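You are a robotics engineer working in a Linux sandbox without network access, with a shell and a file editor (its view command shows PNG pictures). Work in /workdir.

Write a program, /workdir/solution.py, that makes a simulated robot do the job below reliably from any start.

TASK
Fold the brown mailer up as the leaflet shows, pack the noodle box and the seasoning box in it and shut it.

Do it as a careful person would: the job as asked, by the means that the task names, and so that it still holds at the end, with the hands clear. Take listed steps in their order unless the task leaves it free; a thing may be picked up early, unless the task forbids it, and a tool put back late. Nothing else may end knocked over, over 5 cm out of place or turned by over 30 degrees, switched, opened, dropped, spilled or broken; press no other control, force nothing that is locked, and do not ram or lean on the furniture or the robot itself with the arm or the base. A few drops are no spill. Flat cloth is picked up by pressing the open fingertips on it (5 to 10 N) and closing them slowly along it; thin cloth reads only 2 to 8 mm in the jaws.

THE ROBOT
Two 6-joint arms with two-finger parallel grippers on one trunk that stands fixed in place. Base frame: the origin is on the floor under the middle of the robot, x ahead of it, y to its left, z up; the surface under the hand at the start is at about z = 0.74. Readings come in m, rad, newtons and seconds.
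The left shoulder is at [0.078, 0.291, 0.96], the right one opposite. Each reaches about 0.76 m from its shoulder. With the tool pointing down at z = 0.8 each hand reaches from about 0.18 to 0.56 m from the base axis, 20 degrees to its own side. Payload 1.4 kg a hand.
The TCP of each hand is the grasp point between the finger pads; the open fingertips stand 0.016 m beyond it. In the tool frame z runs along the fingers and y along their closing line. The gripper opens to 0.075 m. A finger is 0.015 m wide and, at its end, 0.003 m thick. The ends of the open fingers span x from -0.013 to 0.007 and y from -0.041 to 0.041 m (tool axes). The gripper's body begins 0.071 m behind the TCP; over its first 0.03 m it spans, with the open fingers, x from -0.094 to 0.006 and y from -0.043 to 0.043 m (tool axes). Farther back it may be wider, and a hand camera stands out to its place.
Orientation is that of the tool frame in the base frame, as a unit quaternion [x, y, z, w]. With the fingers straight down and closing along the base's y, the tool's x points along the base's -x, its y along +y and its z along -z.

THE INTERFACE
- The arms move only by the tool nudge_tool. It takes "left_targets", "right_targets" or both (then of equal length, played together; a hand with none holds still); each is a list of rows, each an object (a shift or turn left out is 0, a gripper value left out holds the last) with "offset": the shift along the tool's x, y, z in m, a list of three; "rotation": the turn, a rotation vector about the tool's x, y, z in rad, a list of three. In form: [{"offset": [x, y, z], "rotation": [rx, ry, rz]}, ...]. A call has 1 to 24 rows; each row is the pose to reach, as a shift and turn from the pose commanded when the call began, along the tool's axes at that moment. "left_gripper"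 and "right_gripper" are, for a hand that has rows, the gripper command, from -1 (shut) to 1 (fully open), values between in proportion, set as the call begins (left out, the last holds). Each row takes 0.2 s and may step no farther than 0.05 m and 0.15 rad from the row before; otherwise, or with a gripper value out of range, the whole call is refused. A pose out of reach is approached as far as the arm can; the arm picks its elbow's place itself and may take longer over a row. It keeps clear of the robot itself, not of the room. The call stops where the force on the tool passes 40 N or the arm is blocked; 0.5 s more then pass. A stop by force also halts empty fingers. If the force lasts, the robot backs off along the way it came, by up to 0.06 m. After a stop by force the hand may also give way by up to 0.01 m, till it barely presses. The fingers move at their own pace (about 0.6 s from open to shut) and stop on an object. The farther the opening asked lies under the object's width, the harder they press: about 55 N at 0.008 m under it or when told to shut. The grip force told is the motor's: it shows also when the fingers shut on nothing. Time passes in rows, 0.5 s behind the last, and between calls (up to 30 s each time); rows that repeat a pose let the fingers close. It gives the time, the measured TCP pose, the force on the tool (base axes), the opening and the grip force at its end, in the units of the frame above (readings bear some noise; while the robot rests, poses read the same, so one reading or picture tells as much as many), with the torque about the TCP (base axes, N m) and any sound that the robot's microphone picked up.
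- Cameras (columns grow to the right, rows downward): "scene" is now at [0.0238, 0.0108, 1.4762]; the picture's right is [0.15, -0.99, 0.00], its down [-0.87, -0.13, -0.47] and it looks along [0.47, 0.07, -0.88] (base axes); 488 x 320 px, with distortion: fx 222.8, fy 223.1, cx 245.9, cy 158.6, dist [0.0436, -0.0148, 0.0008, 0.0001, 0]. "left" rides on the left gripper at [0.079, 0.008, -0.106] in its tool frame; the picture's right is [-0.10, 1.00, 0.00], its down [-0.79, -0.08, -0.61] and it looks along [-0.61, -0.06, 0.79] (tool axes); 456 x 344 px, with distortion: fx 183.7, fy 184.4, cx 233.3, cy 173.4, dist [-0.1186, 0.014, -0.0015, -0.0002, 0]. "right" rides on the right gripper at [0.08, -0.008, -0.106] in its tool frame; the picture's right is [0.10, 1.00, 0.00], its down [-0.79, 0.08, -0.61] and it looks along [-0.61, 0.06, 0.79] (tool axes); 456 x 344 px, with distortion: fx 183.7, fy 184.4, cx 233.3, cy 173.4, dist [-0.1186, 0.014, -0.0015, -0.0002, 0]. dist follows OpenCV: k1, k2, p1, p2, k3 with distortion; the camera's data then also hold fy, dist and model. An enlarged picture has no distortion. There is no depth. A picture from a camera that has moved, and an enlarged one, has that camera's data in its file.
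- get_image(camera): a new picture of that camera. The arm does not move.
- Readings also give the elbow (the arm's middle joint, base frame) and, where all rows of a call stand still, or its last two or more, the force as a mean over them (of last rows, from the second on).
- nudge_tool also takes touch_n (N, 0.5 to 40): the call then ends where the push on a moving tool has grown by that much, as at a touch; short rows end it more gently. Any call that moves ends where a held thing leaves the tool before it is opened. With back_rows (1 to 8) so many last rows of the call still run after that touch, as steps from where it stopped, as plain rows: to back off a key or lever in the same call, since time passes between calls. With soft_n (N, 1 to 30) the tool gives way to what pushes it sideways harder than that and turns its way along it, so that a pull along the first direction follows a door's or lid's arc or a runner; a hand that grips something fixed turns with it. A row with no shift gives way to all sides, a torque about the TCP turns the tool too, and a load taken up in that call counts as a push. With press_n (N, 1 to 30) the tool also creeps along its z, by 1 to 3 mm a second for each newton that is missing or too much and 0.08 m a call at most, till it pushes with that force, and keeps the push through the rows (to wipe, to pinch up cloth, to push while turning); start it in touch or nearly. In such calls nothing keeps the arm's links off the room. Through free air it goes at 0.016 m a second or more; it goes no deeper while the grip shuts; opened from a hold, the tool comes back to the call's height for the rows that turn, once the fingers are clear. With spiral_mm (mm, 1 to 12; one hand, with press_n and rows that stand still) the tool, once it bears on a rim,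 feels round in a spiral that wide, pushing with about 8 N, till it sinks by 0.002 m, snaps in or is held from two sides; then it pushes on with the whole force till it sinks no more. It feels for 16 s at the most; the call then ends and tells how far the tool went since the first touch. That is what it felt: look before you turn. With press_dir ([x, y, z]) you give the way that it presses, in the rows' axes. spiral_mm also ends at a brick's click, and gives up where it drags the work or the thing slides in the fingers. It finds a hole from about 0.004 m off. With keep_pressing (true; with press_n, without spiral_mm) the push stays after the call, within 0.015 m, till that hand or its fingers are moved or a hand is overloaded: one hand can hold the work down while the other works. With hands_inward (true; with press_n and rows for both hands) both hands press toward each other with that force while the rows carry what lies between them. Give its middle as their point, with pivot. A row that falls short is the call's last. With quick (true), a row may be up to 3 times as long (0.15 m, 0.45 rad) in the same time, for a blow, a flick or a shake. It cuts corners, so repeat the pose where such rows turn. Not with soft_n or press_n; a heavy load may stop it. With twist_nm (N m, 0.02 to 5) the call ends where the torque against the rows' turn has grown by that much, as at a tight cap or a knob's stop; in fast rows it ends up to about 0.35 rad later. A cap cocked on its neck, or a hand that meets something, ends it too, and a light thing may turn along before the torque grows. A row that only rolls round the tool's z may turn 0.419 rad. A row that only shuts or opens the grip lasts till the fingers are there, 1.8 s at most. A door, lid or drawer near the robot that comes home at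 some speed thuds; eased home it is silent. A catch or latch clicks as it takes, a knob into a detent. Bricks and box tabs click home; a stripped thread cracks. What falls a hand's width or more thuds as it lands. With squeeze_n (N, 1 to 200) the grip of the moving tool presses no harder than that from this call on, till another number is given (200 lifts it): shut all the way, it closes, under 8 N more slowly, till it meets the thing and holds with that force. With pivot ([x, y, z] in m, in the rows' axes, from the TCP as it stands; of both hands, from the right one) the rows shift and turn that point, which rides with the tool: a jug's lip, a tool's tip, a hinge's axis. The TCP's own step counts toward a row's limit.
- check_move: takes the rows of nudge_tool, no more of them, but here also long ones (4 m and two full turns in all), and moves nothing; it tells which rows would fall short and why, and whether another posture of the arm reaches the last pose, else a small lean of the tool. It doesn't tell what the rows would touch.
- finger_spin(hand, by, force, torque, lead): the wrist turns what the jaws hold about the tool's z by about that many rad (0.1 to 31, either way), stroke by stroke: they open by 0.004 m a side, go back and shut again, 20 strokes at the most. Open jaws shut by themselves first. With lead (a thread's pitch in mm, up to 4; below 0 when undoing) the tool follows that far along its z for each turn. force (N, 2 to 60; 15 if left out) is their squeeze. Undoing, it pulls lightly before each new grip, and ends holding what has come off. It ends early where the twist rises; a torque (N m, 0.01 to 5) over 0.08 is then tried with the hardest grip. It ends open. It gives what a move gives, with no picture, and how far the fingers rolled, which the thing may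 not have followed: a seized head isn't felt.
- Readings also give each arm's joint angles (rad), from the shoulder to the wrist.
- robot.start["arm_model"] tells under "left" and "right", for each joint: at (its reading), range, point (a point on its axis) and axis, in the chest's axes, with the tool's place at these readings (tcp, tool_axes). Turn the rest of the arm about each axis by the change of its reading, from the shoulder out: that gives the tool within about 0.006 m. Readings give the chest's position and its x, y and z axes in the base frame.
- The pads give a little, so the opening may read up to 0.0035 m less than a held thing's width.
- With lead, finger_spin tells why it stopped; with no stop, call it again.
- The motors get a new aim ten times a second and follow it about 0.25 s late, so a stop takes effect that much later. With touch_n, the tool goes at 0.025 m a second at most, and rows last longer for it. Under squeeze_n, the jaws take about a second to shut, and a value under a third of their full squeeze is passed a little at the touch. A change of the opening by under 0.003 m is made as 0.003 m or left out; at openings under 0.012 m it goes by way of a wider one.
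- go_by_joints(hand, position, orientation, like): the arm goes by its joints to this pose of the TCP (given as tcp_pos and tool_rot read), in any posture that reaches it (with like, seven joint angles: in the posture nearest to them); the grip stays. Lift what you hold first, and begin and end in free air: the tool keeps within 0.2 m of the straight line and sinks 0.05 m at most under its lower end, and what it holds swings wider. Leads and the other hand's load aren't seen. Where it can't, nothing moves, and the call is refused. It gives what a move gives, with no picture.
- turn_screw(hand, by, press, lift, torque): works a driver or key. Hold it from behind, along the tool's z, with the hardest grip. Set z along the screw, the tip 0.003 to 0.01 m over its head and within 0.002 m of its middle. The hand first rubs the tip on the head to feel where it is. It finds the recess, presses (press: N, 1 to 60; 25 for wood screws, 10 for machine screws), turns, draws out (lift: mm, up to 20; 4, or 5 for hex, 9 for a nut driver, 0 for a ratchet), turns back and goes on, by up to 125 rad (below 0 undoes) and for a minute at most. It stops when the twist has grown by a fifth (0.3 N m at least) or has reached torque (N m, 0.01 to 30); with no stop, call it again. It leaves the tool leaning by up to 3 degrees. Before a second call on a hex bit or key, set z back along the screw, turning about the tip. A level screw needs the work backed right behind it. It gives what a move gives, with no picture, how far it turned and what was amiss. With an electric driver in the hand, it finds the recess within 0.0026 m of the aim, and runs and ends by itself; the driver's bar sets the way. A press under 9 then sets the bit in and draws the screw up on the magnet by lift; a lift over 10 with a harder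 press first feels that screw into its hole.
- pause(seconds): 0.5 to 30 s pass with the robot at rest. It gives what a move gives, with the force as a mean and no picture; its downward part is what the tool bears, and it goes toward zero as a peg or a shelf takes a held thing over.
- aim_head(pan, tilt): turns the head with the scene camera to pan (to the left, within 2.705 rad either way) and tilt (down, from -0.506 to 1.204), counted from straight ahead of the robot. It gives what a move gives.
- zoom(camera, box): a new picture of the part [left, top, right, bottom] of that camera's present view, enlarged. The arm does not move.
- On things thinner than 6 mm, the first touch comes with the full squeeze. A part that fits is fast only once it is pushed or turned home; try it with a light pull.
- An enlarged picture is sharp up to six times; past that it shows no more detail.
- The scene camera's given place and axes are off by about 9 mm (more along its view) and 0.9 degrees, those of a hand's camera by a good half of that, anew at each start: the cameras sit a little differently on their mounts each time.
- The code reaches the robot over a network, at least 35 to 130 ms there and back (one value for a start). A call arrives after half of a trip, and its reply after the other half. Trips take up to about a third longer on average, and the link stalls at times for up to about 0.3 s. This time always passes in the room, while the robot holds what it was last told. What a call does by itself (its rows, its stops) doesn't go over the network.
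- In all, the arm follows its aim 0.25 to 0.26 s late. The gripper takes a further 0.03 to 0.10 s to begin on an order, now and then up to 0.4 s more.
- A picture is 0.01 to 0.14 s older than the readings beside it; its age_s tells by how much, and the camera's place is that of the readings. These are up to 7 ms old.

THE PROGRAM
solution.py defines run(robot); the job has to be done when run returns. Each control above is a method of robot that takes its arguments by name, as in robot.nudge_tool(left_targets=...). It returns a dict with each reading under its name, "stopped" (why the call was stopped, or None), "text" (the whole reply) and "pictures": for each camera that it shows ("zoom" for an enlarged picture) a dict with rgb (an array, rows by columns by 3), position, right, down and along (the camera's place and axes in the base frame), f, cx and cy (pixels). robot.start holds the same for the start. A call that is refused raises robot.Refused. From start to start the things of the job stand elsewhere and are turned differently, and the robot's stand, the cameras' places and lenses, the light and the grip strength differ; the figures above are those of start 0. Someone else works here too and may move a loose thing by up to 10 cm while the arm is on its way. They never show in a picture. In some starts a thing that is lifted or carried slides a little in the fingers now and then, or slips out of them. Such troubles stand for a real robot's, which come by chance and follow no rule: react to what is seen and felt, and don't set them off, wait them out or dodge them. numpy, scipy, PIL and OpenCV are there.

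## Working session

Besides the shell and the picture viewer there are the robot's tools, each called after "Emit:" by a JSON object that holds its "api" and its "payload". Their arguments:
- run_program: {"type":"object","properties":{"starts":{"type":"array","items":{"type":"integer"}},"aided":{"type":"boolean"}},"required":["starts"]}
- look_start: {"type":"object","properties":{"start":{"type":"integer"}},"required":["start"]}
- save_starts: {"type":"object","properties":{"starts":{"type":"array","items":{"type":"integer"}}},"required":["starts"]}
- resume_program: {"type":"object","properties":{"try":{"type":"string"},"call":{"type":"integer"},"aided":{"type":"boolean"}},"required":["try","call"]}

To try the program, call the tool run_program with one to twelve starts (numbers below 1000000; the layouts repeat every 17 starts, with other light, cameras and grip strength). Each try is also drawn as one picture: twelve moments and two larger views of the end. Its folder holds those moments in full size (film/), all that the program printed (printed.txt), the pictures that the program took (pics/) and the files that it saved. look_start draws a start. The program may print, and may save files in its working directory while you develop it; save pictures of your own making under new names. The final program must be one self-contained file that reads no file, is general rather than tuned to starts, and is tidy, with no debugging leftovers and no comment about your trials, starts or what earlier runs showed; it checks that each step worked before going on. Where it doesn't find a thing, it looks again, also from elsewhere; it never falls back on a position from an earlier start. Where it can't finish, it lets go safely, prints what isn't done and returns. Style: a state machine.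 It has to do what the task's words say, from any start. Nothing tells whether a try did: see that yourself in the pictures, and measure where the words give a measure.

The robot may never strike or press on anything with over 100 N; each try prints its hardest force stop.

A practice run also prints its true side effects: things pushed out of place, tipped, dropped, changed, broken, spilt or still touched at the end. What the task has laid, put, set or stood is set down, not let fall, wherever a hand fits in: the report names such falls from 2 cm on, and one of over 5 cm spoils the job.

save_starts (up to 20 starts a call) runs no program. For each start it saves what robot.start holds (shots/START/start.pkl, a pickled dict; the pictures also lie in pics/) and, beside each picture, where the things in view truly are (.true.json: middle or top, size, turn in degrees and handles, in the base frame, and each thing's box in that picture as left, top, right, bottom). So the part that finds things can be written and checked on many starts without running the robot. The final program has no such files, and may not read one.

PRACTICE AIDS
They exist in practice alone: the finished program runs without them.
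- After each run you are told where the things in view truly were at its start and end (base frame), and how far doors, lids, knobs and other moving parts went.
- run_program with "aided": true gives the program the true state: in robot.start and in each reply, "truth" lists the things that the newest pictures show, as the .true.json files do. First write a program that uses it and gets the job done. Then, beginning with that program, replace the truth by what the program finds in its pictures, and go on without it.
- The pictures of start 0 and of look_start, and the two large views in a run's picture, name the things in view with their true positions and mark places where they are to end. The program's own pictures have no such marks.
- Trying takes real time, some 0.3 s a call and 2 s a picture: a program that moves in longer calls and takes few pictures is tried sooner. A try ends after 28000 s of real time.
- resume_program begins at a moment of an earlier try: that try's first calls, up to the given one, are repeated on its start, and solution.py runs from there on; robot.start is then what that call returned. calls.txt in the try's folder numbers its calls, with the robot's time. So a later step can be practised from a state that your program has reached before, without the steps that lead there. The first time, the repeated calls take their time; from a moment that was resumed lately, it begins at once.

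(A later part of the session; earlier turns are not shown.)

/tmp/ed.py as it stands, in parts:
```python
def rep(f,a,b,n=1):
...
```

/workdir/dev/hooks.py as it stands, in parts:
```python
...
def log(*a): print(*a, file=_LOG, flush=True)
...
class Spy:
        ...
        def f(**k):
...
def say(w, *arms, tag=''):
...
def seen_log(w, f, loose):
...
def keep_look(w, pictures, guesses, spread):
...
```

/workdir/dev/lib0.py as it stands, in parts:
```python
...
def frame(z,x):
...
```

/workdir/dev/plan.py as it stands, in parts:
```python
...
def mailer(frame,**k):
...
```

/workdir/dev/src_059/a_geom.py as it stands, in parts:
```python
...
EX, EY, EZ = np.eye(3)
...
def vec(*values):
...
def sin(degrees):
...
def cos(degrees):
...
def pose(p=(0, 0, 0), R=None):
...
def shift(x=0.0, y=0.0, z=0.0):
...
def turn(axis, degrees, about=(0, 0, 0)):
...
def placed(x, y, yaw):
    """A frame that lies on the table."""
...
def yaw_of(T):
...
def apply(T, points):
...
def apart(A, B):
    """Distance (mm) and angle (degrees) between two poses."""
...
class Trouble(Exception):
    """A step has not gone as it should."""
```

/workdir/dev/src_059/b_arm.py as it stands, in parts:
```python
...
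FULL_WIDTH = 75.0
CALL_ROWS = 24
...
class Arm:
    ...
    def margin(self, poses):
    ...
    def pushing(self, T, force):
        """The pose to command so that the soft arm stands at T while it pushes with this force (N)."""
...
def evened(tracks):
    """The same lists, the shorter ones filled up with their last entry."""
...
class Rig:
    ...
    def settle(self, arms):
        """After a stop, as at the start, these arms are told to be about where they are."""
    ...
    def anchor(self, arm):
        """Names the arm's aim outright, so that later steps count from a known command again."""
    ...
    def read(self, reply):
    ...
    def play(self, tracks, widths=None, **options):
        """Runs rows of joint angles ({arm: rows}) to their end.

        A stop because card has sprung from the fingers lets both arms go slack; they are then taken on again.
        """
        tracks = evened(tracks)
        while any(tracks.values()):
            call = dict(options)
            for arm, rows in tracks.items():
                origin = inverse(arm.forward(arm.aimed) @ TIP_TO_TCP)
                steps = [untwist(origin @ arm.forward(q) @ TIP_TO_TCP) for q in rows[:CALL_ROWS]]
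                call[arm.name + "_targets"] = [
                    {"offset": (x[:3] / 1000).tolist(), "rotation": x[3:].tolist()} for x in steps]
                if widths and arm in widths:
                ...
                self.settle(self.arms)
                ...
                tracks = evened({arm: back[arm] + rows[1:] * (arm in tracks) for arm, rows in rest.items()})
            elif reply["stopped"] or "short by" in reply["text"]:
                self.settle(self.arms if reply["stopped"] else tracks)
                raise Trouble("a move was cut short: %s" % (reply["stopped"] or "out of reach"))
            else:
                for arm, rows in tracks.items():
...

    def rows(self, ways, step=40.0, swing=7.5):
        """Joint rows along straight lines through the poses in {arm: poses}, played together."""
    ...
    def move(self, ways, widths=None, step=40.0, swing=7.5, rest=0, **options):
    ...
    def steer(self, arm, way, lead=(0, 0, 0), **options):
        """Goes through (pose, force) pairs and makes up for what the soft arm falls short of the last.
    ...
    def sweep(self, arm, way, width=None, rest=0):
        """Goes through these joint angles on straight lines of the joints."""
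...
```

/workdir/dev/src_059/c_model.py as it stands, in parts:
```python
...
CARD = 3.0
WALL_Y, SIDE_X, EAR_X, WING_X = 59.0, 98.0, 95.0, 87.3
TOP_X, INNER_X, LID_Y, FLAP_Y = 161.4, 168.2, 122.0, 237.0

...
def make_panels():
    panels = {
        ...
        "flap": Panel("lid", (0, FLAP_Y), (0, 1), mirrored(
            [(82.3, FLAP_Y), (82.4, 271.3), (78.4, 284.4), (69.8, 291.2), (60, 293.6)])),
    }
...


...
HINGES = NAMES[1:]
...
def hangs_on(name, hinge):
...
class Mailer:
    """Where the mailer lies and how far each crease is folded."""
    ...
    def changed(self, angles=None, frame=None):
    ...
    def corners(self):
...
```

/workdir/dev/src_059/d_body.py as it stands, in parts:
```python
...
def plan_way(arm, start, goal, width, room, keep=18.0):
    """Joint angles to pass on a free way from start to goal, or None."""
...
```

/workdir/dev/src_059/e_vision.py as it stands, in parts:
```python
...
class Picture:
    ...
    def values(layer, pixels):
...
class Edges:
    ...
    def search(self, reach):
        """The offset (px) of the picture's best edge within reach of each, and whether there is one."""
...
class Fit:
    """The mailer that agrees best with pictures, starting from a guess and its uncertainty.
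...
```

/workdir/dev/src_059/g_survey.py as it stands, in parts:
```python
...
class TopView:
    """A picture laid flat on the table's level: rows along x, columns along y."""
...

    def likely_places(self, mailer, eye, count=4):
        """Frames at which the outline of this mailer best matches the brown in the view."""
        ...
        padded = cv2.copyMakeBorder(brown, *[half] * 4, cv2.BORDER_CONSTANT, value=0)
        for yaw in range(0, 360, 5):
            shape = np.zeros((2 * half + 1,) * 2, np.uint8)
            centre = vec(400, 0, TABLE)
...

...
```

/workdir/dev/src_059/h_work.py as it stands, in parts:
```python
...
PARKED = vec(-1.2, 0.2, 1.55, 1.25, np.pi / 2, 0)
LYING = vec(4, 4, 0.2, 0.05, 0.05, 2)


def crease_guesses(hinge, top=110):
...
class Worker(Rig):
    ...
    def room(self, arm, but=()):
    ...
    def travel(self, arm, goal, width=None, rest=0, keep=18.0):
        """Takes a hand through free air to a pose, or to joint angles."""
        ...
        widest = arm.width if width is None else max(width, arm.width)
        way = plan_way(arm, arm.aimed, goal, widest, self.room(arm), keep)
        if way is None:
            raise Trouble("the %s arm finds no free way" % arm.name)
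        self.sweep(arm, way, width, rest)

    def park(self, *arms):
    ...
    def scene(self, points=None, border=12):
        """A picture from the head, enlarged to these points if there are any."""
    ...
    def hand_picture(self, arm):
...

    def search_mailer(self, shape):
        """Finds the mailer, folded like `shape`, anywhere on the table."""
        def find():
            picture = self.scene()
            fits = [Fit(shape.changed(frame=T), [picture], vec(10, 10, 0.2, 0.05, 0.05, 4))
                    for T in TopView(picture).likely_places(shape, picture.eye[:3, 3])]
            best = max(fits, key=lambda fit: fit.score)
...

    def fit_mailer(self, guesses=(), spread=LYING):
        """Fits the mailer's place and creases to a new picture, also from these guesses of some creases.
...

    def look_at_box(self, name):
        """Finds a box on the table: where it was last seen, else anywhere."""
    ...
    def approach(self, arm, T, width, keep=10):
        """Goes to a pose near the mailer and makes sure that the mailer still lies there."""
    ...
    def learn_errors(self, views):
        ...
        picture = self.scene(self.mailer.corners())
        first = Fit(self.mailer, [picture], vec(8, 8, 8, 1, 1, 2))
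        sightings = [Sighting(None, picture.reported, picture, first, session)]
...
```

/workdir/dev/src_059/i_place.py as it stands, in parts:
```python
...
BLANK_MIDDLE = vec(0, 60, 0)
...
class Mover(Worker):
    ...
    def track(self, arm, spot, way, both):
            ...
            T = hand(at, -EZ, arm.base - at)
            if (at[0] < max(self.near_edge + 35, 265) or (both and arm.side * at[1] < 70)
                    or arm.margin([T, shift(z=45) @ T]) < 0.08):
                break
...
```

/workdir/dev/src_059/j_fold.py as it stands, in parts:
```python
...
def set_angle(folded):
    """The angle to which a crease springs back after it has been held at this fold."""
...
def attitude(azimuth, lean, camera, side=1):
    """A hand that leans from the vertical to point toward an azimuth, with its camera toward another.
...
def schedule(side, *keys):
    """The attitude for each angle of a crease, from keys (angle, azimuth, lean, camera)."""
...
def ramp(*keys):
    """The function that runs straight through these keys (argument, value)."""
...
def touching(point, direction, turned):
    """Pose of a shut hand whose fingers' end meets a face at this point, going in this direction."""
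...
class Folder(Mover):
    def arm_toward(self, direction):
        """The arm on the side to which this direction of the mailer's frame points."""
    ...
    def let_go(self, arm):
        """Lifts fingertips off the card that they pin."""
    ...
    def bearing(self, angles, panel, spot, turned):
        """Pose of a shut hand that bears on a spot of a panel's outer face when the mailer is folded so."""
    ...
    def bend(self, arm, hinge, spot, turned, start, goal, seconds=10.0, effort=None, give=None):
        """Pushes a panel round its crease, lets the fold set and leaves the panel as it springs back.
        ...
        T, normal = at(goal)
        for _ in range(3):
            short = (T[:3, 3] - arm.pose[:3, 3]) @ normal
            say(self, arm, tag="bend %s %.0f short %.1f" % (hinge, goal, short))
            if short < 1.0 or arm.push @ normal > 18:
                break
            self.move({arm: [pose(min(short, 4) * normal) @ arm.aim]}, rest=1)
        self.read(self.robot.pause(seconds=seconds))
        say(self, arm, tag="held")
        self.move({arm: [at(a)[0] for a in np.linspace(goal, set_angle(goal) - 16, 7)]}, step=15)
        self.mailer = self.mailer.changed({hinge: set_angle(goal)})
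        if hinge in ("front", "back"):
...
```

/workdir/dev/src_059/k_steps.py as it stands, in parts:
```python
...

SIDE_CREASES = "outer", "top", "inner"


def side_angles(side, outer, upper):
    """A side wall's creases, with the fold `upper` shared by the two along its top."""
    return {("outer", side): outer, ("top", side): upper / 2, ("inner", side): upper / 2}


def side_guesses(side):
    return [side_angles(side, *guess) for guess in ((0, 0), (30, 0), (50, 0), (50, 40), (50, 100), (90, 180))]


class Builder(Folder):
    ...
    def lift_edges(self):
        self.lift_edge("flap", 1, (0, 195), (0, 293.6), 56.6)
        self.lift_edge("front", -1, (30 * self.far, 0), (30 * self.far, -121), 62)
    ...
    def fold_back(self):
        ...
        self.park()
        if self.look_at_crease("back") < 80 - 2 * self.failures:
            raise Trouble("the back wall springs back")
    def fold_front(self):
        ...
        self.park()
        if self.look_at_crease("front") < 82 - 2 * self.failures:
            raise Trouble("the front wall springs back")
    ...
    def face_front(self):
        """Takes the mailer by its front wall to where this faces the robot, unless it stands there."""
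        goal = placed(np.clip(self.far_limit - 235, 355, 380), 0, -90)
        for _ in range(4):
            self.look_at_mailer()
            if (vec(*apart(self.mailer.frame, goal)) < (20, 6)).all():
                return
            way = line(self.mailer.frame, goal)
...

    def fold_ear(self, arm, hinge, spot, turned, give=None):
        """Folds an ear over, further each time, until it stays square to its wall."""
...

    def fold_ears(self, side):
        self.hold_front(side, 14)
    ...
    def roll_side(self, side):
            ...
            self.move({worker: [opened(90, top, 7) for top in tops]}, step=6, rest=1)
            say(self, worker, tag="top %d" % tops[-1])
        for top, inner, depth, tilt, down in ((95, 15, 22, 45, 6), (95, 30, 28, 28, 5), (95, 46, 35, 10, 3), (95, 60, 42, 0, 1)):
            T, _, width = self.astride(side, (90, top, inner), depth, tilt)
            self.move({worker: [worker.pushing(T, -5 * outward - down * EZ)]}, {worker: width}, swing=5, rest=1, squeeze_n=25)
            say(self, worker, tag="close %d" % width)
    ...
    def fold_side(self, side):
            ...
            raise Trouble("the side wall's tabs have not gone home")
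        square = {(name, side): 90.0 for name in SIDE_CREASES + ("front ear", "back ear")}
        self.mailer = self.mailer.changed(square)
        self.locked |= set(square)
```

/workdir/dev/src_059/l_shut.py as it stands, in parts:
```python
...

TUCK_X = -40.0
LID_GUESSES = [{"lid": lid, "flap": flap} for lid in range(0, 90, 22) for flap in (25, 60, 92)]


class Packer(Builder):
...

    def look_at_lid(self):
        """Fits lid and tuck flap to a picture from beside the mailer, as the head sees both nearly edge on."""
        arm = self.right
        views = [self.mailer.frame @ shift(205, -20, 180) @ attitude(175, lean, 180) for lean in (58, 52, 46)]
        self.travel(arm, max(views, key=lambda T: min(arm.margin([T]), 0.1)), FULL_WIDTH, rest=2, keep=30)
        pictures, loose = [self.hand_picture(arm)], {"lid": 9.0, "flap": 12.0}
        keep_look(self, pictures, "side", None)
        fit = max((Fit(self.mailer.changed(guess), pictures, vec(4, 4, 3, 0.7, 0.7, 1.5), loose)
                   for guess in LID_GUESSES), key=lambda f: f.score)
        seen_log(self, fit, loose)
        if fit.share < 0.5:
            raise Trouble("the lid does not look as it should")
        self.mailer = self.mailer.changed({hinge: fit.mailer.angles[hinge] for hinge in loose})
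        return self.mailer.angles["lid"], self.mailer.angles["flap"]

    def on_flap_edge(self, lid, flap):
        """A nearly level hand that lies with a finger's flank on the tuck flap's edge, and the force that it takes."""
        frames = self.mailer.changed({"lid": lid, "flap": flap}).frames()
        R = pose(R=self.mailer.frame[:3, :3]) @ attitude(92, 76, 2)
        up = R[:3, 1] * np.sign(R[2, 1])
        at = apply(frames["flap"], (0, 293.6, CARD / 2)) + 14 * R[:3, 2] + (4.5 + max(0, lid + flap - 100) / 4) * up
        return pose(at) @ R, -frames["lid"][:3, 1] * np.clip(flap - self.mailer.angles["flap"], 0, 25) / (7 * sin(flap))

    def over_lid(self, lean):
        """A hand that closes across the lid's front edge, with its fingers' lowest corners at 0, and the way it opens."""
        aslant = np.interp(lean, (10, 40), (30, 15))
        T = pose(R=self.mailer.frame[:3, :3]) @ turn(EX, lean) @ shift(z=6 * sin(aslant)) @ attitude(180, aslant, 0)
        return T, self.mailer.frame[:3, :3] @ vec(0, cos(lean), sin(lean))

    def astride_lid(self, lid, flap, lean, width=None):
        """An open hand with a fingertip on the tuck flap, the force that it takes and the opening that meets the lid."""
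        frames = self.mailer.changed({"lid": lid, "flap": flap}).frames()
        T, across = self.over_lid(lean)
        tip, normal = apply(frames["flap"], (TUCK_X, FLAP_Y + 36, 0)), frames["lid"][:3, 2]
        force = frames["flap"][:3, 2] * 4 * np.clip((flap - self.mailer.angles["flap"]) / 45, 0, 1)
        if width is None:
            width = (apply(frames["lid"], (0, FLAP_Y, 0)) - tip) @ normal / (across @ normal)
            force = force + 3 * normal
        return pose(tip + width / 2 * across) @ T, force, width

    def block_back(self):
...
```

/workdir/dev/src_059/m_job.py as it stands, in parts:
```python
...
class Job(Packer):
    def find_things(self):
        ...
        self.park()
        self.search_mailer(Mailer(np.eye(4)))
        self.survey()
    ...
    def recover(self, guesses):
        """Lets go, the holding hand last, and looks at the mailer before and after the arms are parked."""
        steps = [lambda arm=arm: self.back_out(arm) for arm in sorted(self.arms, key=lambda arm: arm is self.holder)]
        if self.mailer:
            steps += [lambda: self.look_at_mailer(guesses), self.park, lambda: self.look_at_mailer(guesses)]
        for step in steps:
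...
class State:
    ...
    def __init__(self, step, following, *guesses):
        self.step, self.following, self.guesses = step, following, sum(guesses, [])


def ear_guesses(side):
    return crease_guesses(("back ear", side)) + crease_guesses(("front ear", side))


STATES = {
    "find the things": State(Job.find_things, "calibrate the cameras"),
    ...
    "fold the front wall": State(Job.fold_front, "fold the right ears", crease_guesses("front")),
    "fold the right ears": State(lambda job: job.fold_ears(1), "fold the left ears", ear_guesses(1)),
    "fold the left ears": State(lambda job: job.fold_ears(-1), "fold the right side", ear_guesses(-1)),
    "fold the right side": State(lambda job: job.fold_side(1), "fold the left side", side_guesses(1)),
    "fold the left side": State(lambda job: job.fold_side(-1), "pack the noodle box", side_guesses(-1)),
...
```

```bash
cd /workdir && cat > /tmp/p1.py <<'E'
exec(open('/workdir/dev/ed.py').read())
# --- arm: a holding hand that is jolted over the force limit is taken on again
rep('b_arm','''        A stop because card has sprung from the fingers lets both arms go slack; they are then taken on again.
        """
        tracks = evened(tracks)
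''','''        A stop lets both arms go slack. They are taken on again if only card has sprung from the fingers,
        and once if a hand that holds still has been jolted.
        """
        tracks, jolts = evened(tracks), 0
        still = [arm.name for arm in self.arms if arm not in tracks]
''')
rep('b_arm','''            emptied = re.search(r"row (\\d+).*left the tool", reply["stopped"] or "")
            if emptied and not any(arm.load for arm in self.arms):
                rest = {arm: tracks.get(arm, [arm.aimed] * CALL_ROWS)[int(emptied[1]) - 1:] for arm in self.arms}
''','''            stop = re.search(r"row (\\d+) \\((\\w+) hand\\).*(left the tool|passed its limit)", reply["stopped"] or "")
            jolted = bool(stop) and stop[3] == "passed its limit"
            jolts += jolted
            if stop and not any(arm.load for arm in self.arms) and (not jolted or stop[2] in still and jolts == 1):
                rest = {arm: tracks.get(arm, [arm.aimed] * CALL_ROWS)[int(stop[1]) - 1:] for arm in self.arms}
''')
rep('b_arm','''            elif reply["stopped"] or "short by" in reply["text"]:
                self.settle(self.arms if reply["stopped"] else tracks)
                raise Trouble("a move was cut short: %s" % (reply["stopped"] or "out of reach"))
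''','''            elif reply["stopped"]:
                self.settle(self.arms)
                raise Trouble("a move was cut short: " + reply["stopped"])
            elif "short by" in reply["text"]:
                log("short", [(arm.name, np.degrees(arm.joints), np.degrees([arm.aimed] + rows[:CALL_ROWS]).round().tolist()) for arm, rows in tracks.items()])
                self.settle(tracks)
                raise OutOfReach("an arm falls short of its way")
''')
rep('a_geom','''    """A step has not gone as it should."""
''','''    """A step has not gone as it should."""


class OutOfReach(Trouble):
    """An arm has not got as far as it was told."""
''')
rep('h_work','''        way = plan_way(arm, arm.aimed, goal, widest, self.room(arm), keep)
        if way is None:
            raise Trouble("the %s arm finds no free way" % arm.name)
        self.sweep(arm, way, width, rest)
''','''        for _ in range(3):
            way = plan_way(arm, arm.aimed, goal, widest, self.room(arm), keep)
            if way is None:
                break
            try:
                return self.sweep(arm, way, width, rest)
            except OutOfReach:
                self.anchor(arm)
        raise Trouble("the %s arm finds no free way" % arm.name)
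''')
# --- looking
rep('h_work','''LYING = vec(4, 4, 0.2, 0.05, 0.05, 2)
''','''LYING = vec(4, 4, 0.2, 0.05, 0.05, 2)
UNCALIBRATED = vec(8, 8, 8, 1, 1, 2)
''')
rep('h_work','''    def search_mailer(self, shape):
        """Finds the mailer, folded like `shape`, anywhere on the table."""
''','''    def search_mailer(self, shape, yaws):
        """Finds the mailer, folded like `shape` and turned by one of these angles, anywhere on the table."""
''')
rep('h_work','''Fit(shape.changed(frame=T), [picture], vec(10, 10, 0.2, 0.05, 0.05, 4))
                    for T in TopView(picture).likely_places(shape, picture.eye[:3, 3])]''','''Fit(shape.changed(frame=T), [picture], vec(10, 10, 0.2, 0.05, 0.05, 4))
                    for T in TopView(picture).likely_places(shape, yaws, picture.eye[:3, 3])]''')
rep('g_survey','def likely_places(self, mailer, eye, count=4):','def likely_places(self, mailer, yaws, eye, count=4):')
rep('g_survey','        for yaw in range(0, 360, 5):\n            shape','        for yaw in yaws:\n            shape')
s=open('src/h_work.py').read()
a=s.index('    def fit_mailer('); b=s.index('    def look_at_box(')
s=s[:a]+'''    def fit_mailer(self, *guesses, spread=LYING):
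        """Fits the mailer's place and creases to a new picture; each list of guesses is tried in turn.

        Gives False if the picture speaks against the model, which stays as it is if the arms hide the mailer.
        """
        known, spread = self.mailer, spread if self.places else np.maximum(spread, UNCALIBRATED)
        guesses = [group for group in guesses if self.locked.isdisjoint(group[0])]
        loose = {h: 3.0 for h in HINGES if any(abs(a) > 5 and hangs_on(h, n) for n, a in known.angles.items())}
        loose.update({h: 9.0 for group in guesses for h in group[0]})
        loose = {h: doubt for h, doubt in loose.items() if h not in self.locked}
        pictures = [self.scene(np.vstack([known.changed(guess).corners() for guess in sum(guesses, [{}])]))]
        keep_look(self, pictures, guesses, spread)
        fit = Fit(known, pictures, spread, loose)
        for group in guesses:
            fits = [Fit(known.changed(guess), pictures, spread, loose) for guess in group
                    if any(abs(known.angles[h] - angle) > 10 for h, angle in guess.items())]
            fit = max([fit] + fits, key=lambda f: f.score)
            known = known.changed({h: fit.mailer.angles[h] for h in group[0]})
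        if fit.share < 0.6:
            fit = max(fit, Fit(fit.mailer, pictures, spread * 4, loose), key=lambda f: f.score)
        seen_log(self, fit, loose)
        if fit.shown > 55 and fit.share > 0.5:
            T = fit.mailer.frame
            self.mailer = fit.mailer.changed(frame=placed(*T[:2, 3], yaw_of(T)))
        return fit.shown <= 55 or fit.share > 0.5

    def look_at_mailer(self, *guesses, spread=LYING):
        """Brings the model up to date, and searches the table if the mailer is not where it was."""
        if not self.fit_mailer(*guesses, spread=spread):
            self.search_mailer(self.mailer, yaw_of(self.mailer.frame) + np.arange(-70, 71, 5))
            if not self.fit_mailer(*guesses, spread=spread):
                raise Trouble("the mailer does not look as it should")

    def look_at_crease(self, hinge, top=110):
        self.look_at_mailer(crease_guesses(hinge, top))
        return self.mailer.angles[hinge]

'''+s[b:]
s=s.replace('vec(8, 8, 8, 1, 1, 2))','UNCALIBRATED)')
open('src/h_work.py','w').write(s)
rep('m_job','self.search_mailer(Mailer(np.eye(4)))','self.search_mailer(Mailer(np.eye(4)), range(0, 360, 5))')
rep('m_job','[lambda: self.look_at_mailer(guesses), self.park, lambda: self.look_at_mailer(guesses)]','[lambda: self.look_at_mailer(*guesses), self.park, lambda: self.look_at_mailer(*guesses)]')
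rep('m_job','step, following, sum(guesses, [])','step, following, guesses')
rep('m_job','''def ear_guesses(side):
    return crease_guesses(("back ear", side)) + crease_guesses(("front ear", side))


''','')
rep('m_job','"fold the left ears", ear_guesses(1))','"fold the left ears", *ear_guesses(1))')
rep('m_job','"fold the right side", ear_guesses(-1))','"fold the right side", *ear_guesses(-1))')
rep('m_job','"fold the left side", side_guesses(1))','"fold the left side", BACK_GUESSES, side_guesses(1))')
# --- sliding
rep('i_place','''            if (at[0] < max(self.near_edge + 35, 265) or (both and arm.side * at[1] < 70)
''','''            if (at[0] < max(self.near_edge + 35, 265) or (both and arm.side * (at - apply(frame, BLANK_MIDDLE))[1] < 80)
''')
# --- steps
rep('k_steps','''SIDE_CREASES = "outer", "top", "inner"
''','''SIDE_CREASES = "outer", "top", "inner"
BACK_GUESSES = [{"back": angle} for angle in (45, 65, 85)]


def ear_guesses(side):
    return BACK_GUESSES, crease_guesses(("back ear", side)), crease_guesses(("front ear", side))


def levered_guesses(wall):
    """How far a wall's ears may have been bent back against the side flaps."""
    return [{(wall + " ear", side): angle for side in (1, -1)} for angle in (-10, -30, -50)]
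''')
rep('k_steps','''        if self.look_at_crease("back") < 80 - 2 * self.failures:''','''        self.look_at_mailer(crease_guesses("back"), levered_guesses("back"))
        if self.mailer.angles["back"] < 83 - 2 * self.failures:''')
rep('k_steps','''        if self.look_at_crease("front") < 82 - 2 * self.failures:''','''        self.look_at_mailer(crease_guesses("front"), levered_guesses("front"))
        if self.mailer.angles["front"] < 82 - 2 * self.failures:''')
rep('k_steps','''        goal = placed(np.clip(self.far_limit - 235, 355, 380), 0, -90)
        for _ in range(4):
            self.look_at_mailer()
            if (vec(*apart(self.mailer.frame, goal)) < (20, 6)).all():
''','''        goal = placed(max(380, self.near_edge + 76), 0, -90)
        for _ in range(4):
            self.look_at_mailer()
            if (vec(*apart(self.mailer.frame, goal)) < (20, 6)).all() and self.mailer.frame[0, 3] > self.near_edge + 65:
''')
s=open('src/k_steps.py').read()
a=s.index('    def fold_ear('); b=s.index('    def fold_ears(')
s=s[:a]+'''    def fold_ear(self, wall, side, goal):
        """Folds an ear over so far that it stays square to its wall. The back wall yields meanwhile."""
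        worker, hinge, back = self.arm_toward(side * EX), (wall + " ear", side), self.mailer.angles["back"]
        start, give = self.mailer.angles[hinge] - 14, None
        if wall == "front":
            spot, turned = (137 * side, -83), schedule(side, (20, 163, 40, 217), (145, 188, 38, 195))
        else:
            spot, turned = (134 * side, 83), schedule(side, (20, 193, 49, 285), (145, 110, 47, 250))
            give = None if "back" in self.locked else ramp((100, back), (147, min(back, 76)))
        self.travel(worker, self.bearing({hinge: start}, hinge, spot, turned(start))[0] @ shift(z=-40), 0, keep=8)
        self.bend(worker, hinge, spot, turned, start, goal, give=give)
        self.move({worker: [worker.pose @ shift(z=-60)]})

    def right_back(self, side):
        """Brings the back wall upright again, by a push on a wing of the lid."""
        worker, turned = self.arm_toward(side * EX), attitude(172, 55, 0, side)
        start = self.mailer.angles["back"] - 9

        def at(angle):
            return self.bearing({"back": angle}, ("wing", side), (125 * side, 190), turned)[0]

        self.travel(worker, at(start) @ shift(z=-50), 0, keep=10)
        self.move({worker: [at(angle) for angle in np.linspace(start, 94, 6)]}, step=15, rest=2)
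        say(self, worker, tag="upright")
        self.move({worker: [at(86), at(78), at(72), at(72) @ shift(z=-60)]}, step=12)
        self.mailer = self.mailer.changed({"back": 86})

    def set_ears(self, side):
        """Makes the ears of a side stand square and the back wall upright, pushing further each time."""
        pushes = {"back": 0, "front": 0, "wall": 0}
        while max(pushes.values()) < 4:
            self.look_at_mailer(*ear_guesses(side))
            angles = self.mailer.angles
            open_ears = [wall for wall in ("back", "front") if angles[wall + " ear", side] < 85]
            if angles["back"] < (62 if open_ears else 85 - 2 * pushes["wall"]):
                self.right_back(side)
                pushes["wall"] += 1
            elif open_ears:
                self.fold_ear(open_ears[0], side, min(156 + 5 * pushes[open_ears[0]], 166))
                pushes[open_ears[0]] += 1
            else:
                return
        raise Trouble("the ears do not stay square")

'''+s[b:]
open('src/k_steps.py','w').write(s)
rep('k_steps','''        square = {(name, side): 90.0 for name in SIDE_CREASES + ("front ear", "back ear")}
        self.mailer = self.mailer.changed(square)
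''','''        square = ["front", "back"] + [(name, side) for name in SIDE_CREASES + ("front ear", "back ear")]
        self.mailer = self.mailer.changed(dict.fromkeys(square, 90.0))
''')
rep('k_steps','''            say(self, worker, tag="top %d" % tops[-1])
''','''            say(self, worker, tag="top %d" % tops[-1])
            if np.linalg.norm(worker.push) > 24:
                raise Trouble("the side wall does not roll over the ears")
''')
E
cat dev/ed.py; python3 /tmp/p1.py; grep -n "fit_mailer\|look_at_mailer" src/*.py | grep -v "()"; grep -h "top 92\|top 65" runs/059_start*/log.txt | sed -e 's/M\[.*t[0-9]* //' | cut -c1-130
```

```text
def rep(f,a,b,n=1):
    p='/workdir/src/'+f; s=open(p).read(); assert s.count(a)>=1,(f,a); assert n!=1 or s.count(a)==1,(f,a,s.count(a)); open(p,'w').write(s.replace(a,b))
src/h_work.py:144:        if not self.fit_mailer(guesses, spread):
src/h_work.py:146:            if not self.fit_mailer(guesses, spread):
src/h_work.py:150:        self.look_at_mailer(crease_guesses(hinge, top))
src/i_place.py:103:            self.look_at_mailer(spread=LYING * 3)
src/k_steps.py:121:            if self.fit_mailer(spread=LYING * 2):
src/k_steps.py:205:        self.look_at_mailer(side_guesses(side))
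src/k_steps.py:255:        self.look_at_mailer(side_guesses(side))
src/k_steps.py:283:        self.look_at_mailer(side_guesses(side))
src/m_job.py:35:            steps += [lambda: self.look_at_mailer(guesses), self.park, lambda: self.look_at_mailer(guesses)]
#386 796s top 65 r [ 88.4 -13.2  59.9] P[-2.  1. -4.] w44 B=86 Lfe=96 Rbe=93 Rfe=95 Ri=12 Rt=53
#387 797s top 92 r [ 86.9 -13.5  46.5] P[-11.   4. -11.] w44 B=86 Lfe=96 Rfe=95 Ri=10 Rt=86
#495 1017s top 65 l [-88.2 -14.1  59.2] P[ 2.  1. -4.] w44 Lfe=96 Li=12 Lt=55
#496 1019s top 92 l [-86.6 -14.2  43.2] P[ 2.  1. -3.] w44 Lfe=96 Li=10 Lt=94
#349 717s top 65 r [ 89.1 -13.5  58.9] P[-5.  2. -6.] w44 B=87 Lfe=96 Rbe=94 Rfe=96 Ri=12 Rt=55
#350 718s top 92 r [ 87.1 -13.6  46.2] P[-9.  4. -8.] w44 B=87 Lfe=96 Rbe=93 Rfe=96 Ri=10 Rt=87
#434 882s top 65 l [-88.7 -13.9  59.7] P[ 4.  2. -6.] w44 Lfe=96 Li=12 Lt=53
#435 884s top 92 l [-87.  -13.7  44.8] P[ 5.  2. -6.] w44 Lfe=96 Li=10
#394 820s top 65 r [ 88.5 -12.3  61.2] P[-6.  2. -8.] w44 B=87 Lfe=96 Rbe=94 Rfe=96 Ri=12 Rt=54
#395 821s top 92 r [ 88.2 -12.1  46. ] P[-6.  1. -7.] w44 B=87 Lfe=96 Rbe=95 Rfe=96 Ri=10
#456 939s top 65 l [-88.6 -13.   58.3] P[ 1.  0. -3.] w44 Lfe=96 Li=12 Lt=58
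#457 941s top 92 l [-86.7 -12.8  45. ] P[ 3.  1. -4.] w44 Lfe=96 Li=10
#385 818s top 65 r [ 89.6 -13.5  59.4] P[-8.  3. -9.] w44 B=48 Lbe=63 Lfe=94 Rbe=104 Rfe=104 Ri=12 Rt=54
#386 819s top 92 r [ 84.2 -10.5  56.5] P[-18.   7. -20.] w46 B=50 Lbe=63 Lfe=94 Rbe=108 Rfe=138 Ri=12 Rt=60
#423 890s top 65 r [ 87.3 -14.6  61.9] P[-5.  3. -8.] w44 B=52 Lbe=63 Lfe=94 Rbe=101 Rfe=96 Ri=8 Rt=54
#424 891s top 92 r [ 83.5 -11.5  57.2] P[-15.   6. -18.] w46 B=54 Lbe=63 Lfe=94 Rbe=105 Rfe=114 Ri=13 Rt=58
#451 944s top 65 r [ 86.9 -15.4  59.6] P[-1.  1. -4.] w44 B=58 Lbe=63 Lfe=94 Rbe=99 Rfe=96 Ri=18 Rt=51
#452 945s top 92 r [ 83.  -11.8  55.6] P[-11.   5. -14.] w46 B=58 Lbe=63 Lfe=94 Rbe=99 Rfe=114 Ri=33 Rt=46
#372 758s top 65 r [ 89.2 -13.6  59. ] P[-7.  3. -8.] w44 B=70 Lfe=96 Rbe=99 Rfe=100 Ri=12 Rt=54
#373 759s top 92 r [ 87.  -12.8  49.8] P[-15.   6. -15.] w44 B=71 Lfe=96 Rbe=100 Rfe=113 Ri=43 Rt=53
#400 808s top 65 r [ 89.8 -16.4  53.3] P[-1.  1. -0.] w44 B=73 Lfe=96 Rfe=96 Ri=67 Ro=86 Rt=29
#401 809s top 92 r [ 87.5 -16.4  41.4] P[-6.  3. -5.] w44 B=73 Lfe=96 Rbe=94 Rfe=96 Ri=83 Rt=39
#437 871s top 65 r [ 90.6 -17.2  51.8] P[-2.  1. -1.] w44 B=81 Lfe=96 Ri=72 Ro=84 Rt=30
#438 872s top 92 r [ 87.5 -16.8  40.9] P[-6.  3. -5.] w44 B=81 Lfe=96 Ri=86 Rt=38
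#412 825s top 65 r [ 88.6 -12.9  59. ] P[-4.  2. -6.] w44 B=86 Lfe=95 Rbe=93 Rfe=95 Ri=12 Rt=53
#413 826s top 92 r [ 86.6 -13.3  44.9] P[-5.  2. -6.] w44 B=86 Lfe=95 Rbe=93 Rfe=95 Ri=10
#473 939s top 65 l [-89.2 -13.4  59.5] P[ 7.  3. -9.] w44 Lfe=95 Li=12 Lt=54
#474 940s top 92 l [-87.2 -13.3  47.7] P[ 11.   4. -10.] w44 Lfe=95 Li=10 Lt=85Traceback (most recent call last):
  File "/tmp/p1.py", line 3, in <module>
    rep('b_arm','''        A stop because card has sprung from the fingers lets both arms go slack; they are then taken on again.
    ~~~^^^^^^^^^^^^^^^^^^^^^^^^^^^^^^^^^^^^^^^^^^^^^^^^^^^^^^^^^^^^^^^^^^^^^^^^^^^^^^^^^^^^^^^^^^^^^^^^^^^^^^^^^^^^^^^^^^^^^^^^^^
            """
            ^^^
    ...<5 lines>...
            still = [arm.name for arm in self.arms if arm not in tracks]
            ^^^^^^^^^^^^^^^^^^^^^^^^^^^^^^^^^^^^^^^^^^^^^^^^^^^^^^^^^^^^
    ''')
    ^^^^
  File "<string>", line 2, in rep
FileNotFoundError: [Errno 2] No such file or directory: '/workdir/src/b_arm'
```

```bash
cd /workdir && sed -i "s|p='/workdir/src/'+f;|p='/workdir/src/'+f.replace('.py','')+'.py';|" dev/ed.py && python3 /tmp/p1.py; grep -n "fit_mailer\|look_at_mailer" src/*.py | grep -v "()"; cat dev/plan.py | head -70
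```

```text
src/h_work.py:126:    def fit_mailer(self, *guesses, spread=LYING):
src/h_work.py:152:    def look_at_mailer(self, *guesses, spread=LYING):
src/h_work.py:154:        if not self.fit_mailer(*guesses, spread=spread):
src/h_work.py:156:            if not self.fit_mailer(*guesses, spread=spread):
src/h_work.py:160:        self.look_at_mailer(crease_guesses(hinge, top))
src/i_place.py:103:            self.look_at_mailer(spread=LYING * 3)
src/k_steps.py:89:        self.look_at_mailer(crease_guesses("back"), levered_guesses("back"))
src/k_steps.py:106:        self.look_at_mailer(crease_guesses("front"), levered_guesses("front"))
src/k_steps.py:133:            if self.fit_mailer(spread=LYING * 2):
src/k_steps.py:186:            self.look_at_mailer(*ear_guesses(side))
src/k_steps.py:226:        self.look_at_mailer(side_guesses(side))
src/k_steps.py:278:        self.look_at_mailer(side_guesses(side))
src/k_steps.py:306:        self.look_at_mailer(side_guesses(side))
src/m_job.py:35:            steps += [lambda: self.look_at_mailer(*guesses), self.park, lambda: self.look_at_mailer(*guesses)]
exec(open('/workdir/dev/load.py').read())
from scipy.optimize import minimize
ARMS={1:Arm('right'),-1:Arm('left')}
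def att(az,lean,cam,s=1):
    "pointing azimuth, lean, camera azimuth in the mailer frame, mirrored for s=-1"
    return hand((0,0,0),vec(s*cos(az)*sin(lean),sin(az)*sin(lean),-cos(lean)),vec(s*cos(cam),sin(cam),0))
def mailer(frame,**k):
    a={}
    for n,v in k.items():
        n=n.replace('_',' ')
        if n in PANELS: a[n]=v
        else:
            for s,x in zip((1,-1),v if isinstance(v,tuple) else (v,v)): a[n,s]=x
    return Mailer(frame).changed(a)
def gaps(arm,T,width,m,touch=(),others=(),far=605):
    "margin(deg), gap of cards, gap of touched cards beyond the fingertip, table/trunk, other arm"
    q,mg=arm.solve(T); S=arm_solids(arm,q,width)
    P=mailer_points(m,but=touch); g1=min(s.distance(F,P) for s,F in S)
    g2=99
    if touch:
        P=mailer_points(m,but=[n for n in NAMES if n not in touch]); loc=apply(inverse(T),P); P=P[loc[:,2]<-12]
        if len(P): g2=min(s.distance(F,P) for s,F in S)
    body=[x for i,x in enumerate(S) if i not in (0,2)]
    g3=Room([],far).gap(body)
    g4=99
    for O in others:
        sk=np.vstack([apply(F,s.skin) for s,F in O]); g4=min(g4,min(s.distance(F,sk) for s,F in S))
        sk=np.vstack([apply(F,s.skin) for s,F in S]); g4=min(g4,min(s.distance(F,sk) for s,F in O))
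    return vec(np.degrees(mg),g1,g2,g3,g4)
def sol(arm,T,width=0): return arm_solids(arm,arm.solve(T)[0],width)
def draw(items,m,out='/tmp/a.png'):
    "items: list of solids lists; three orthographic views"
    ims=[]
    for (a,b,sa,sb,ca,cb) in ((1,0,-1,-1,0,380),(1,2,-1,-1,0,900),(0,2,1,-1,380,900)):
        im=np.full((460,460,3),255,np.uint8); f=lambda P:(np.c_[sa*(P[:,a]-ca),sb*(P[:,b]-cb)]*0.85+230).round().astype(np.int32)
        fr=m.frames()
        for n,p in PANELS.items(): cv2.polylines(im,[f(apply(fr[n],np.insert(p.outline,2,1.5,1)))],True,(20,80,160),1,cv2.LINE_AA)
        for S,c in zip(items,[(200,0,0),(0,140,0),(0,0,0),(160,0,160)]*3):
            for s,F in S: cv2.polylines(im,[cv2.convexHull(f(apply(F,s.corners)))],True,c,1,cv2.LINE_AA)
        ims.append(im)
    return np.hstack(ims)
def densify(s,step=7.0):
    h=ConvexHull(s.corners); P=[s.skin]
    for t in h.simplices:
        for i,j in ((0,1),(1,2),(0,2)):
            a,b=s.corners[t[i]],s.corners[t[j]]; P.append(np.linspace(a,b,int(np.linalg.norm(a-b)/step)+2))
    s.skin=np.unique(np.vstack(P).round(0),axis=0)
for _s in [*FINGERS[1],*FINGERS[-1],*HAND_PARTS,*WRIST_PARTS]: densify(_s)
```

```bash
cd /workdir && cat > /tmp/p2.py <<'E'
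exec(open('/workdir/dev/ed.py').read())
s=open('src/l_shut.py').read()
a=s.index('    def look_at_lid(')
s=s[:a]+'''    def look_at_lid(self):
        """Fits lid and tuck flap to a picture from beside the mailer, as the head sees both nearly edge on."""
        arm = self.right
        views = [self.mailer.frame @ shift(205, -20, 180) @ attitude(175, lean, 180) for lean in (58, 52, 46)]
        self.travel(arm, max(views, key=lambda T: min(arm.margin([T]), 0.1)), FULL_WIDTH, rest=2, keep=30)
        pictures, loose = [self.hand_picture(arm)], {"lid": 9.0, "flap": 12.0}
        keep_look(self, pictures, "side", None)
        fit = max((Fit(self.mailer.changed(guess), pictures, vec(4, 4, 3, 0.7, 0.7, 1.5), loose)
                   for guess in LID_GUESSES), key=lambda f: f.score)
        seen_log(self, fit, loose)
        if fit.share < 0.5:
            raise Trouble("the lid does not look as it should")
        self.mailer = self.mailer.changed({hinge: fit.mailer.angles[hinge] for hinge in loose})
        self.locked |= set(loose)
        return self.mailer.angles["lid"], self.mailer.angles["flap"]

    def at_flap_edge(self, lid, flap, lean, above):
        """A hand from the front whose fingers' flank passes this far above the tuck flap's edge."""
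        edge = apply(self.mailer.changed({"lid": lid, "flap": flap}).frames()["flap"], (0, FLAP_END, CARD / 2))
        R = pose(R=self.mailer.frame[:3, :3]) @ attitude(92, lean, 2)
        return pose(edge + 14 * R[:3, 2] + above * np.sign(R[2, 1]) * R[:3, 1]) @ R

    def fold_flap(self, goal):
        """Presses on the tuck flap's edge with a nearly level finger, so that it folds while the lid stays up."""
        arm, lid, flap = self.right, self.mailer.angles["lid"], self.mailer.angles["flap"]
        down = -self.mailer.frames()["lid"][:3, 1]

        def at(angle):
            leaning = lid + (angle - flap) / 10
            T = self.at_flap_edge(leaning, angle, 76, 4.5 + max(0, leaning + angle - 100) / 4)
            return T, down * np.clip(angle - flap, 0, 25) / (7 * sin(angle))

        self.travel(arm, shift(z=25) @ at(flap)[0], 0, keep=12)
        lead = self.steer(arm, [(shift(z=7) @ at(flap)[0], 0 * EZ)], step=8)
        for angles in np.linspace(flap, goal, 9).reshape(3, 3):
            lead = self.steer(arm, [at(angle) for angle in angles], lead, step=8)
            say(self, arm, tag="flap %d lead %s" % (angles[-1], lead.round()))
        self.read(self.robot.pause(seconds=5))
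        self.move({arm: [at(angle)[0] for angle in np.linspace(goal - 15, 40, 5)] + [shift(z=30) @ at(30)[0]]}, step=12)
        self.mailer = self.mailer.changed({"flap": set_angle(goal)})
        if self.look_at_lid()[1] < 48:
            raise Trouble("the tuck flap springs back")

    def open_lid(self):
        """Lifts a half shut lid by the tuck flap's edge and bends it back, so that it stays up."""
        arm, lid, flap = self.right, self.mailer.angles["lid"], self.mailer.angles["flap"]
        T = self.at_flap_edge(lid, flap, 45, -16)
        self.travel(arm, T @ shift(z=-40), 0, keep=10)
        lead = self.steer(arm, [(T, 0 * EZ)], step=10)
        for angles in np.linspace(lid, -24, 9).reshape(3, 3):
            lead = self.steer(arm, [(self.at_flap_edge(a, flap - 6, 48, -5), 0 * EZ) for a in angles], lead, step=15)
            say(self, arm, tag="open %d" % angles[-1])
        self.read(self.robot.pause(seconds=10))
        way = [self.at_flap_edge(a, flap, 48, -8) for a in (-10, 5, 20, 35)]
        self.move({arm: way + [way[-1] @ shift(z=-50)]}, step=15)
        self.mailer = self.mailer.changed({"lid": 12})
        if self.look_at_lid()[0] > 30:
            raise Trouble("the lid does not stay up")

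    def block_back(self):
        """The left fingertips stand on the table behind the back wall, so that the mailer cannot slide off."""
        arm = self.left
        behind = touching(vec(TUCK_X, WALL_Y + CARD / 2, 3), -EY, attitude(195, 49, 275, -1))
        self.approach(arm, self.mailer.frame @ shift(0, 22, 35) @ behind, 0)
        self.holder, T, back = arm, self.mailer.frame @ behind, self.mailer.frame[:3, 1]
        lead = self.steer(arm, [(pose(12 * back + 8 * EZ) @ T, 0 * EZ), (pose(5 * EZ) @ T, -back)], step=10)
        self.move({arm: [pose(lead) @ arm.pushing(shift(z=-2) @ T, -15 * EZ - push * back) for push in (1, 4)]},
                  step=5, rest=1)
        say(self, arm, tag="block")
        self.look_at_mailer()

    def over_lid(self, lean):
        """A hand that closes across the lid's front edge, with its fingers' lowest corners at 0, and the way it opens."""
        aslant = np.interp(lean, (10, 40), (30, 15))
        T = pose(R=self.mailer.frame[:3, :3]) @ turn(EX, lean) @ shift(z=6 * sin(aslant)) @ attitude(180, aslant, 0)
        return T, self.mailer.frame[:3, :3] @ vec(0, cos(lean), sin(lean))

    def astride_lid(self, lid, flap, lean, width=None):
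        """An open hand with a fingertip on the tuck flap, the force that it takes and the opening that meets the lid."""
        frames = self.mailer.changed({"lid": lid, "flap": flap}).frames()
        T, across = self.over_lid(lean)
        tip, normal = apply(frames["flap"], (TUCK_X, FLAP_Y + 36, 0)), frames["lid"][:3, 2]
        force = frames["flap"][:3, 2] * 4 * np.clip((flap - self.mailer.angles["flap"]) / 45, 0, 1)
        if width is None:
            width = (apply(frames["lid"], (0, FLAP_Y, 0)) - tip) @ normal / (across @ normal)
            force = force + 3 * normal
        return pose(tip + width / 2 * across) @ T, force, width

    def on_lid(self, lid, lean, width):
        """A hand of this opening whose upper fingertip bears on the lid near its front, and the force that it takes."""
        frame = self.mailer.changed({"lid": lid}).frames()["lid"]
        T, across = self.over_lid(lean)
        return pose(apply(frame, (TUCK_X, FLAP_Y - 28, 0)) - width / 2 * across) @ T, 4 * frame[:3, 2]

    def tuck(self):
        """Astride the lid's front edge, the right hand leads the flap in behind the front wall.

        The mailer is taken to slide back as far as the fingertips behind it give way.
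        """
        arm, lid, flap = self.right, self.mailer.angles["lid"], self.mailer.angles["flap"]
        frame, blocked_at = self.mailer.frame, self.left.pose[:3, 3]
        T = self.astride_lid(lid, flap, 8, 60)[0]
        self.travel(arm, shift(z=30) @ T, 60, keep=10)
        lead = self.steer(arm, [(shift(z=8) @ T, 0 * EZ)], step=8)
        way = [self.astride_lid(lid + (f - flap) / 7, f, 6, 60)[:2] for f in np.linspace(flap, 106, 5)]
        lead = self.steer(arm, way, lead, step=8)
        say(self, arm, tag="down lead %s" % lead.round())
        for key in TUCK_KEYS:
            if key[0] > lid + 6:
                slid = max(0, (self.left.pose[:3, 3] - blocked_at) @ frame[:3, 1])
                self.mailer = self.mailer.changed(frame=frame @ shift(y=slid))
                T, force, width = self.astride_lid(*key)
                lead = self.steer(arm, [(T, force)], lead, widths={arm: width}, step=6, swing=4, squeeze_n=25)
                say(self, arm, tag="tuck %s w%.0f slid %.1f lead %s" % (key[:2], width, slid, lead.round()))
        self.mailer = self.mailer.changed({"lid": 68, "flap": 104})
        return self.steer(arm, [self.on_lid(69, 26, 41)], lead, widths={arm: 41}, step=5, swing=4)

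    def press_lid(self, lead):
        """The upper fingertip presses the lid home and keeps it so for a while."""
        arm = self.right
        for lid in (72, 80, 89):
            lead = self.steer(arm, [self.on_lid(lid, 16, 54)], lead, widths={arm: 54}, step=5, swing=4)
            say(self, arm, tag="lid %d" % lid)
        T = self.on_lid(90, 16, 54)[0]
        self.move({arm: [pose(lead) @ arm.pushing(T, -10 * EZ)]}, rest=1)
        self.read(self.robot.pause(seconds=20))
        say(self, arm, tag="pressed")
        self.move({arm: [T, shift(z=20) @ T]}, step=5)
        self.move({arm: [shift(z=130) @ T]})
        self.mailer = self.mailer.changed({"lid": 88, "flap": 92})

    def shut(self):
        self.look_at_mailer(LID_GUESSES)
        lid, flap = self.look_at_lid()
        self.park()
        self.face_front()
        tucked = lid > 70 or flap > 85
        if lid > 30 and not tucked:
            self.block_back()
            self.open_lid()
            self.let_go(self.left)
            self.park()
            self.look_at_mailer()
        if not tucked and (flap < 48 or self.failures):
            self.fold_flap(122 if self.failures else 106)
        self.block_back()
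        if tucked:
            self.travel(self.right, shift(z=40) @ self.on_lid(min(lid, 72), 16, 54)[0], 54, keep=10)
        self.press_lid(0 * EZ if tucked else self.tuck())
        self.let_go(self.left)
        self.read(self.robot.pause(seconds=20))
        shut = min(self.look_at_lid()) > 78
        self.look_at_mailer()
        self.park()
        if not shut:
            raise Trouble("the lid does not stay shut")

'''
s=s.replace('''TUCK_X = -40.0
''','''TUCK_X = -40.0
TUCK_KEYS = [(14, 110, 4), (23, 113, 6), (32, 115, 10), (42, 117, 19), (51, 121, 28), (58, 122, 35), (66, 120, 42)]
''')
open('src/l_shut.py','w').write(s)
rep('c_model','TOP_X, INNER_X, LID_Y, FLAP_Y = 161.4, 168.2, 122.0, 237.0','TOP_X, INNER_X, LID_Y, FLAP_Y, FLAP_END = 161.4, 168.2, 122.0, 237.0, 293.6')
rep('c_model','(60, 293.6)','(60, FLAP_END)')
rep('k_steps','(0, 293.6), 56.6)','(0, FLAP_END), FLAP_END - FLAP_Y)')
rep('m_job','''        steps = [lambda arm=arm''','''        self.locked -= {"lid", "flap"}
        steps = [lambda arm=arm''')
E
python3 /tmp/p2.py; python3 dev/build.py final && python3 dev/names.py; cat dev/smoke.py | head -40
```

```text
unknown attrs {'PITCH', 'CORNER'}
unused ['run']
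long lines [984, 1232, 1814, 1816, 1922, 1923, 1935] lines 2177
# smoke.py START : the dev solution on a fake robot that repeats the start's pictures
import os,sys,pickle,numpy as np; os.chdir('/tmp'); open('log.txt','w').close(); G={}; exec(compile(open('/workdir/solution.py').read(),'solution.py','exec'),G)
from scipy.spatial.transform import Rotation as Rot
class Mock:
    Refused=KeyError
    def __init__(s,i): s.start=pickle.load(open(f'/workdir/shots/{i}/start.pkl','rb')); s.st=dict(s.start,stopped=None,text='')
    def nudge_tool(s,**k):
        for h in('left','right'):
            if k.get(h+'_targets'):
                r=k[h+'_targets'][-1]; R=Rot.from_quat(s.st[h+'_tool_rot'])
                s.st[h+'_tcp_pos']=np.array(s.st[h+'_tcp_pos'])+R.apply(r['offset']); s.st[h+'_tool_rot']=(R*Rot.from_rotvec(r['rotation'])).as_quat()
        return dict(s.st)
    def __getattr__(s,n): return lambda **k: dict(s.st,pictures=dict(s.start['pictures'],zoom=s.start['pictures']['scene']))
G['run'](Mock(int(sys.argv[1]))); print(open('log.txt').read()[-1800:])
```

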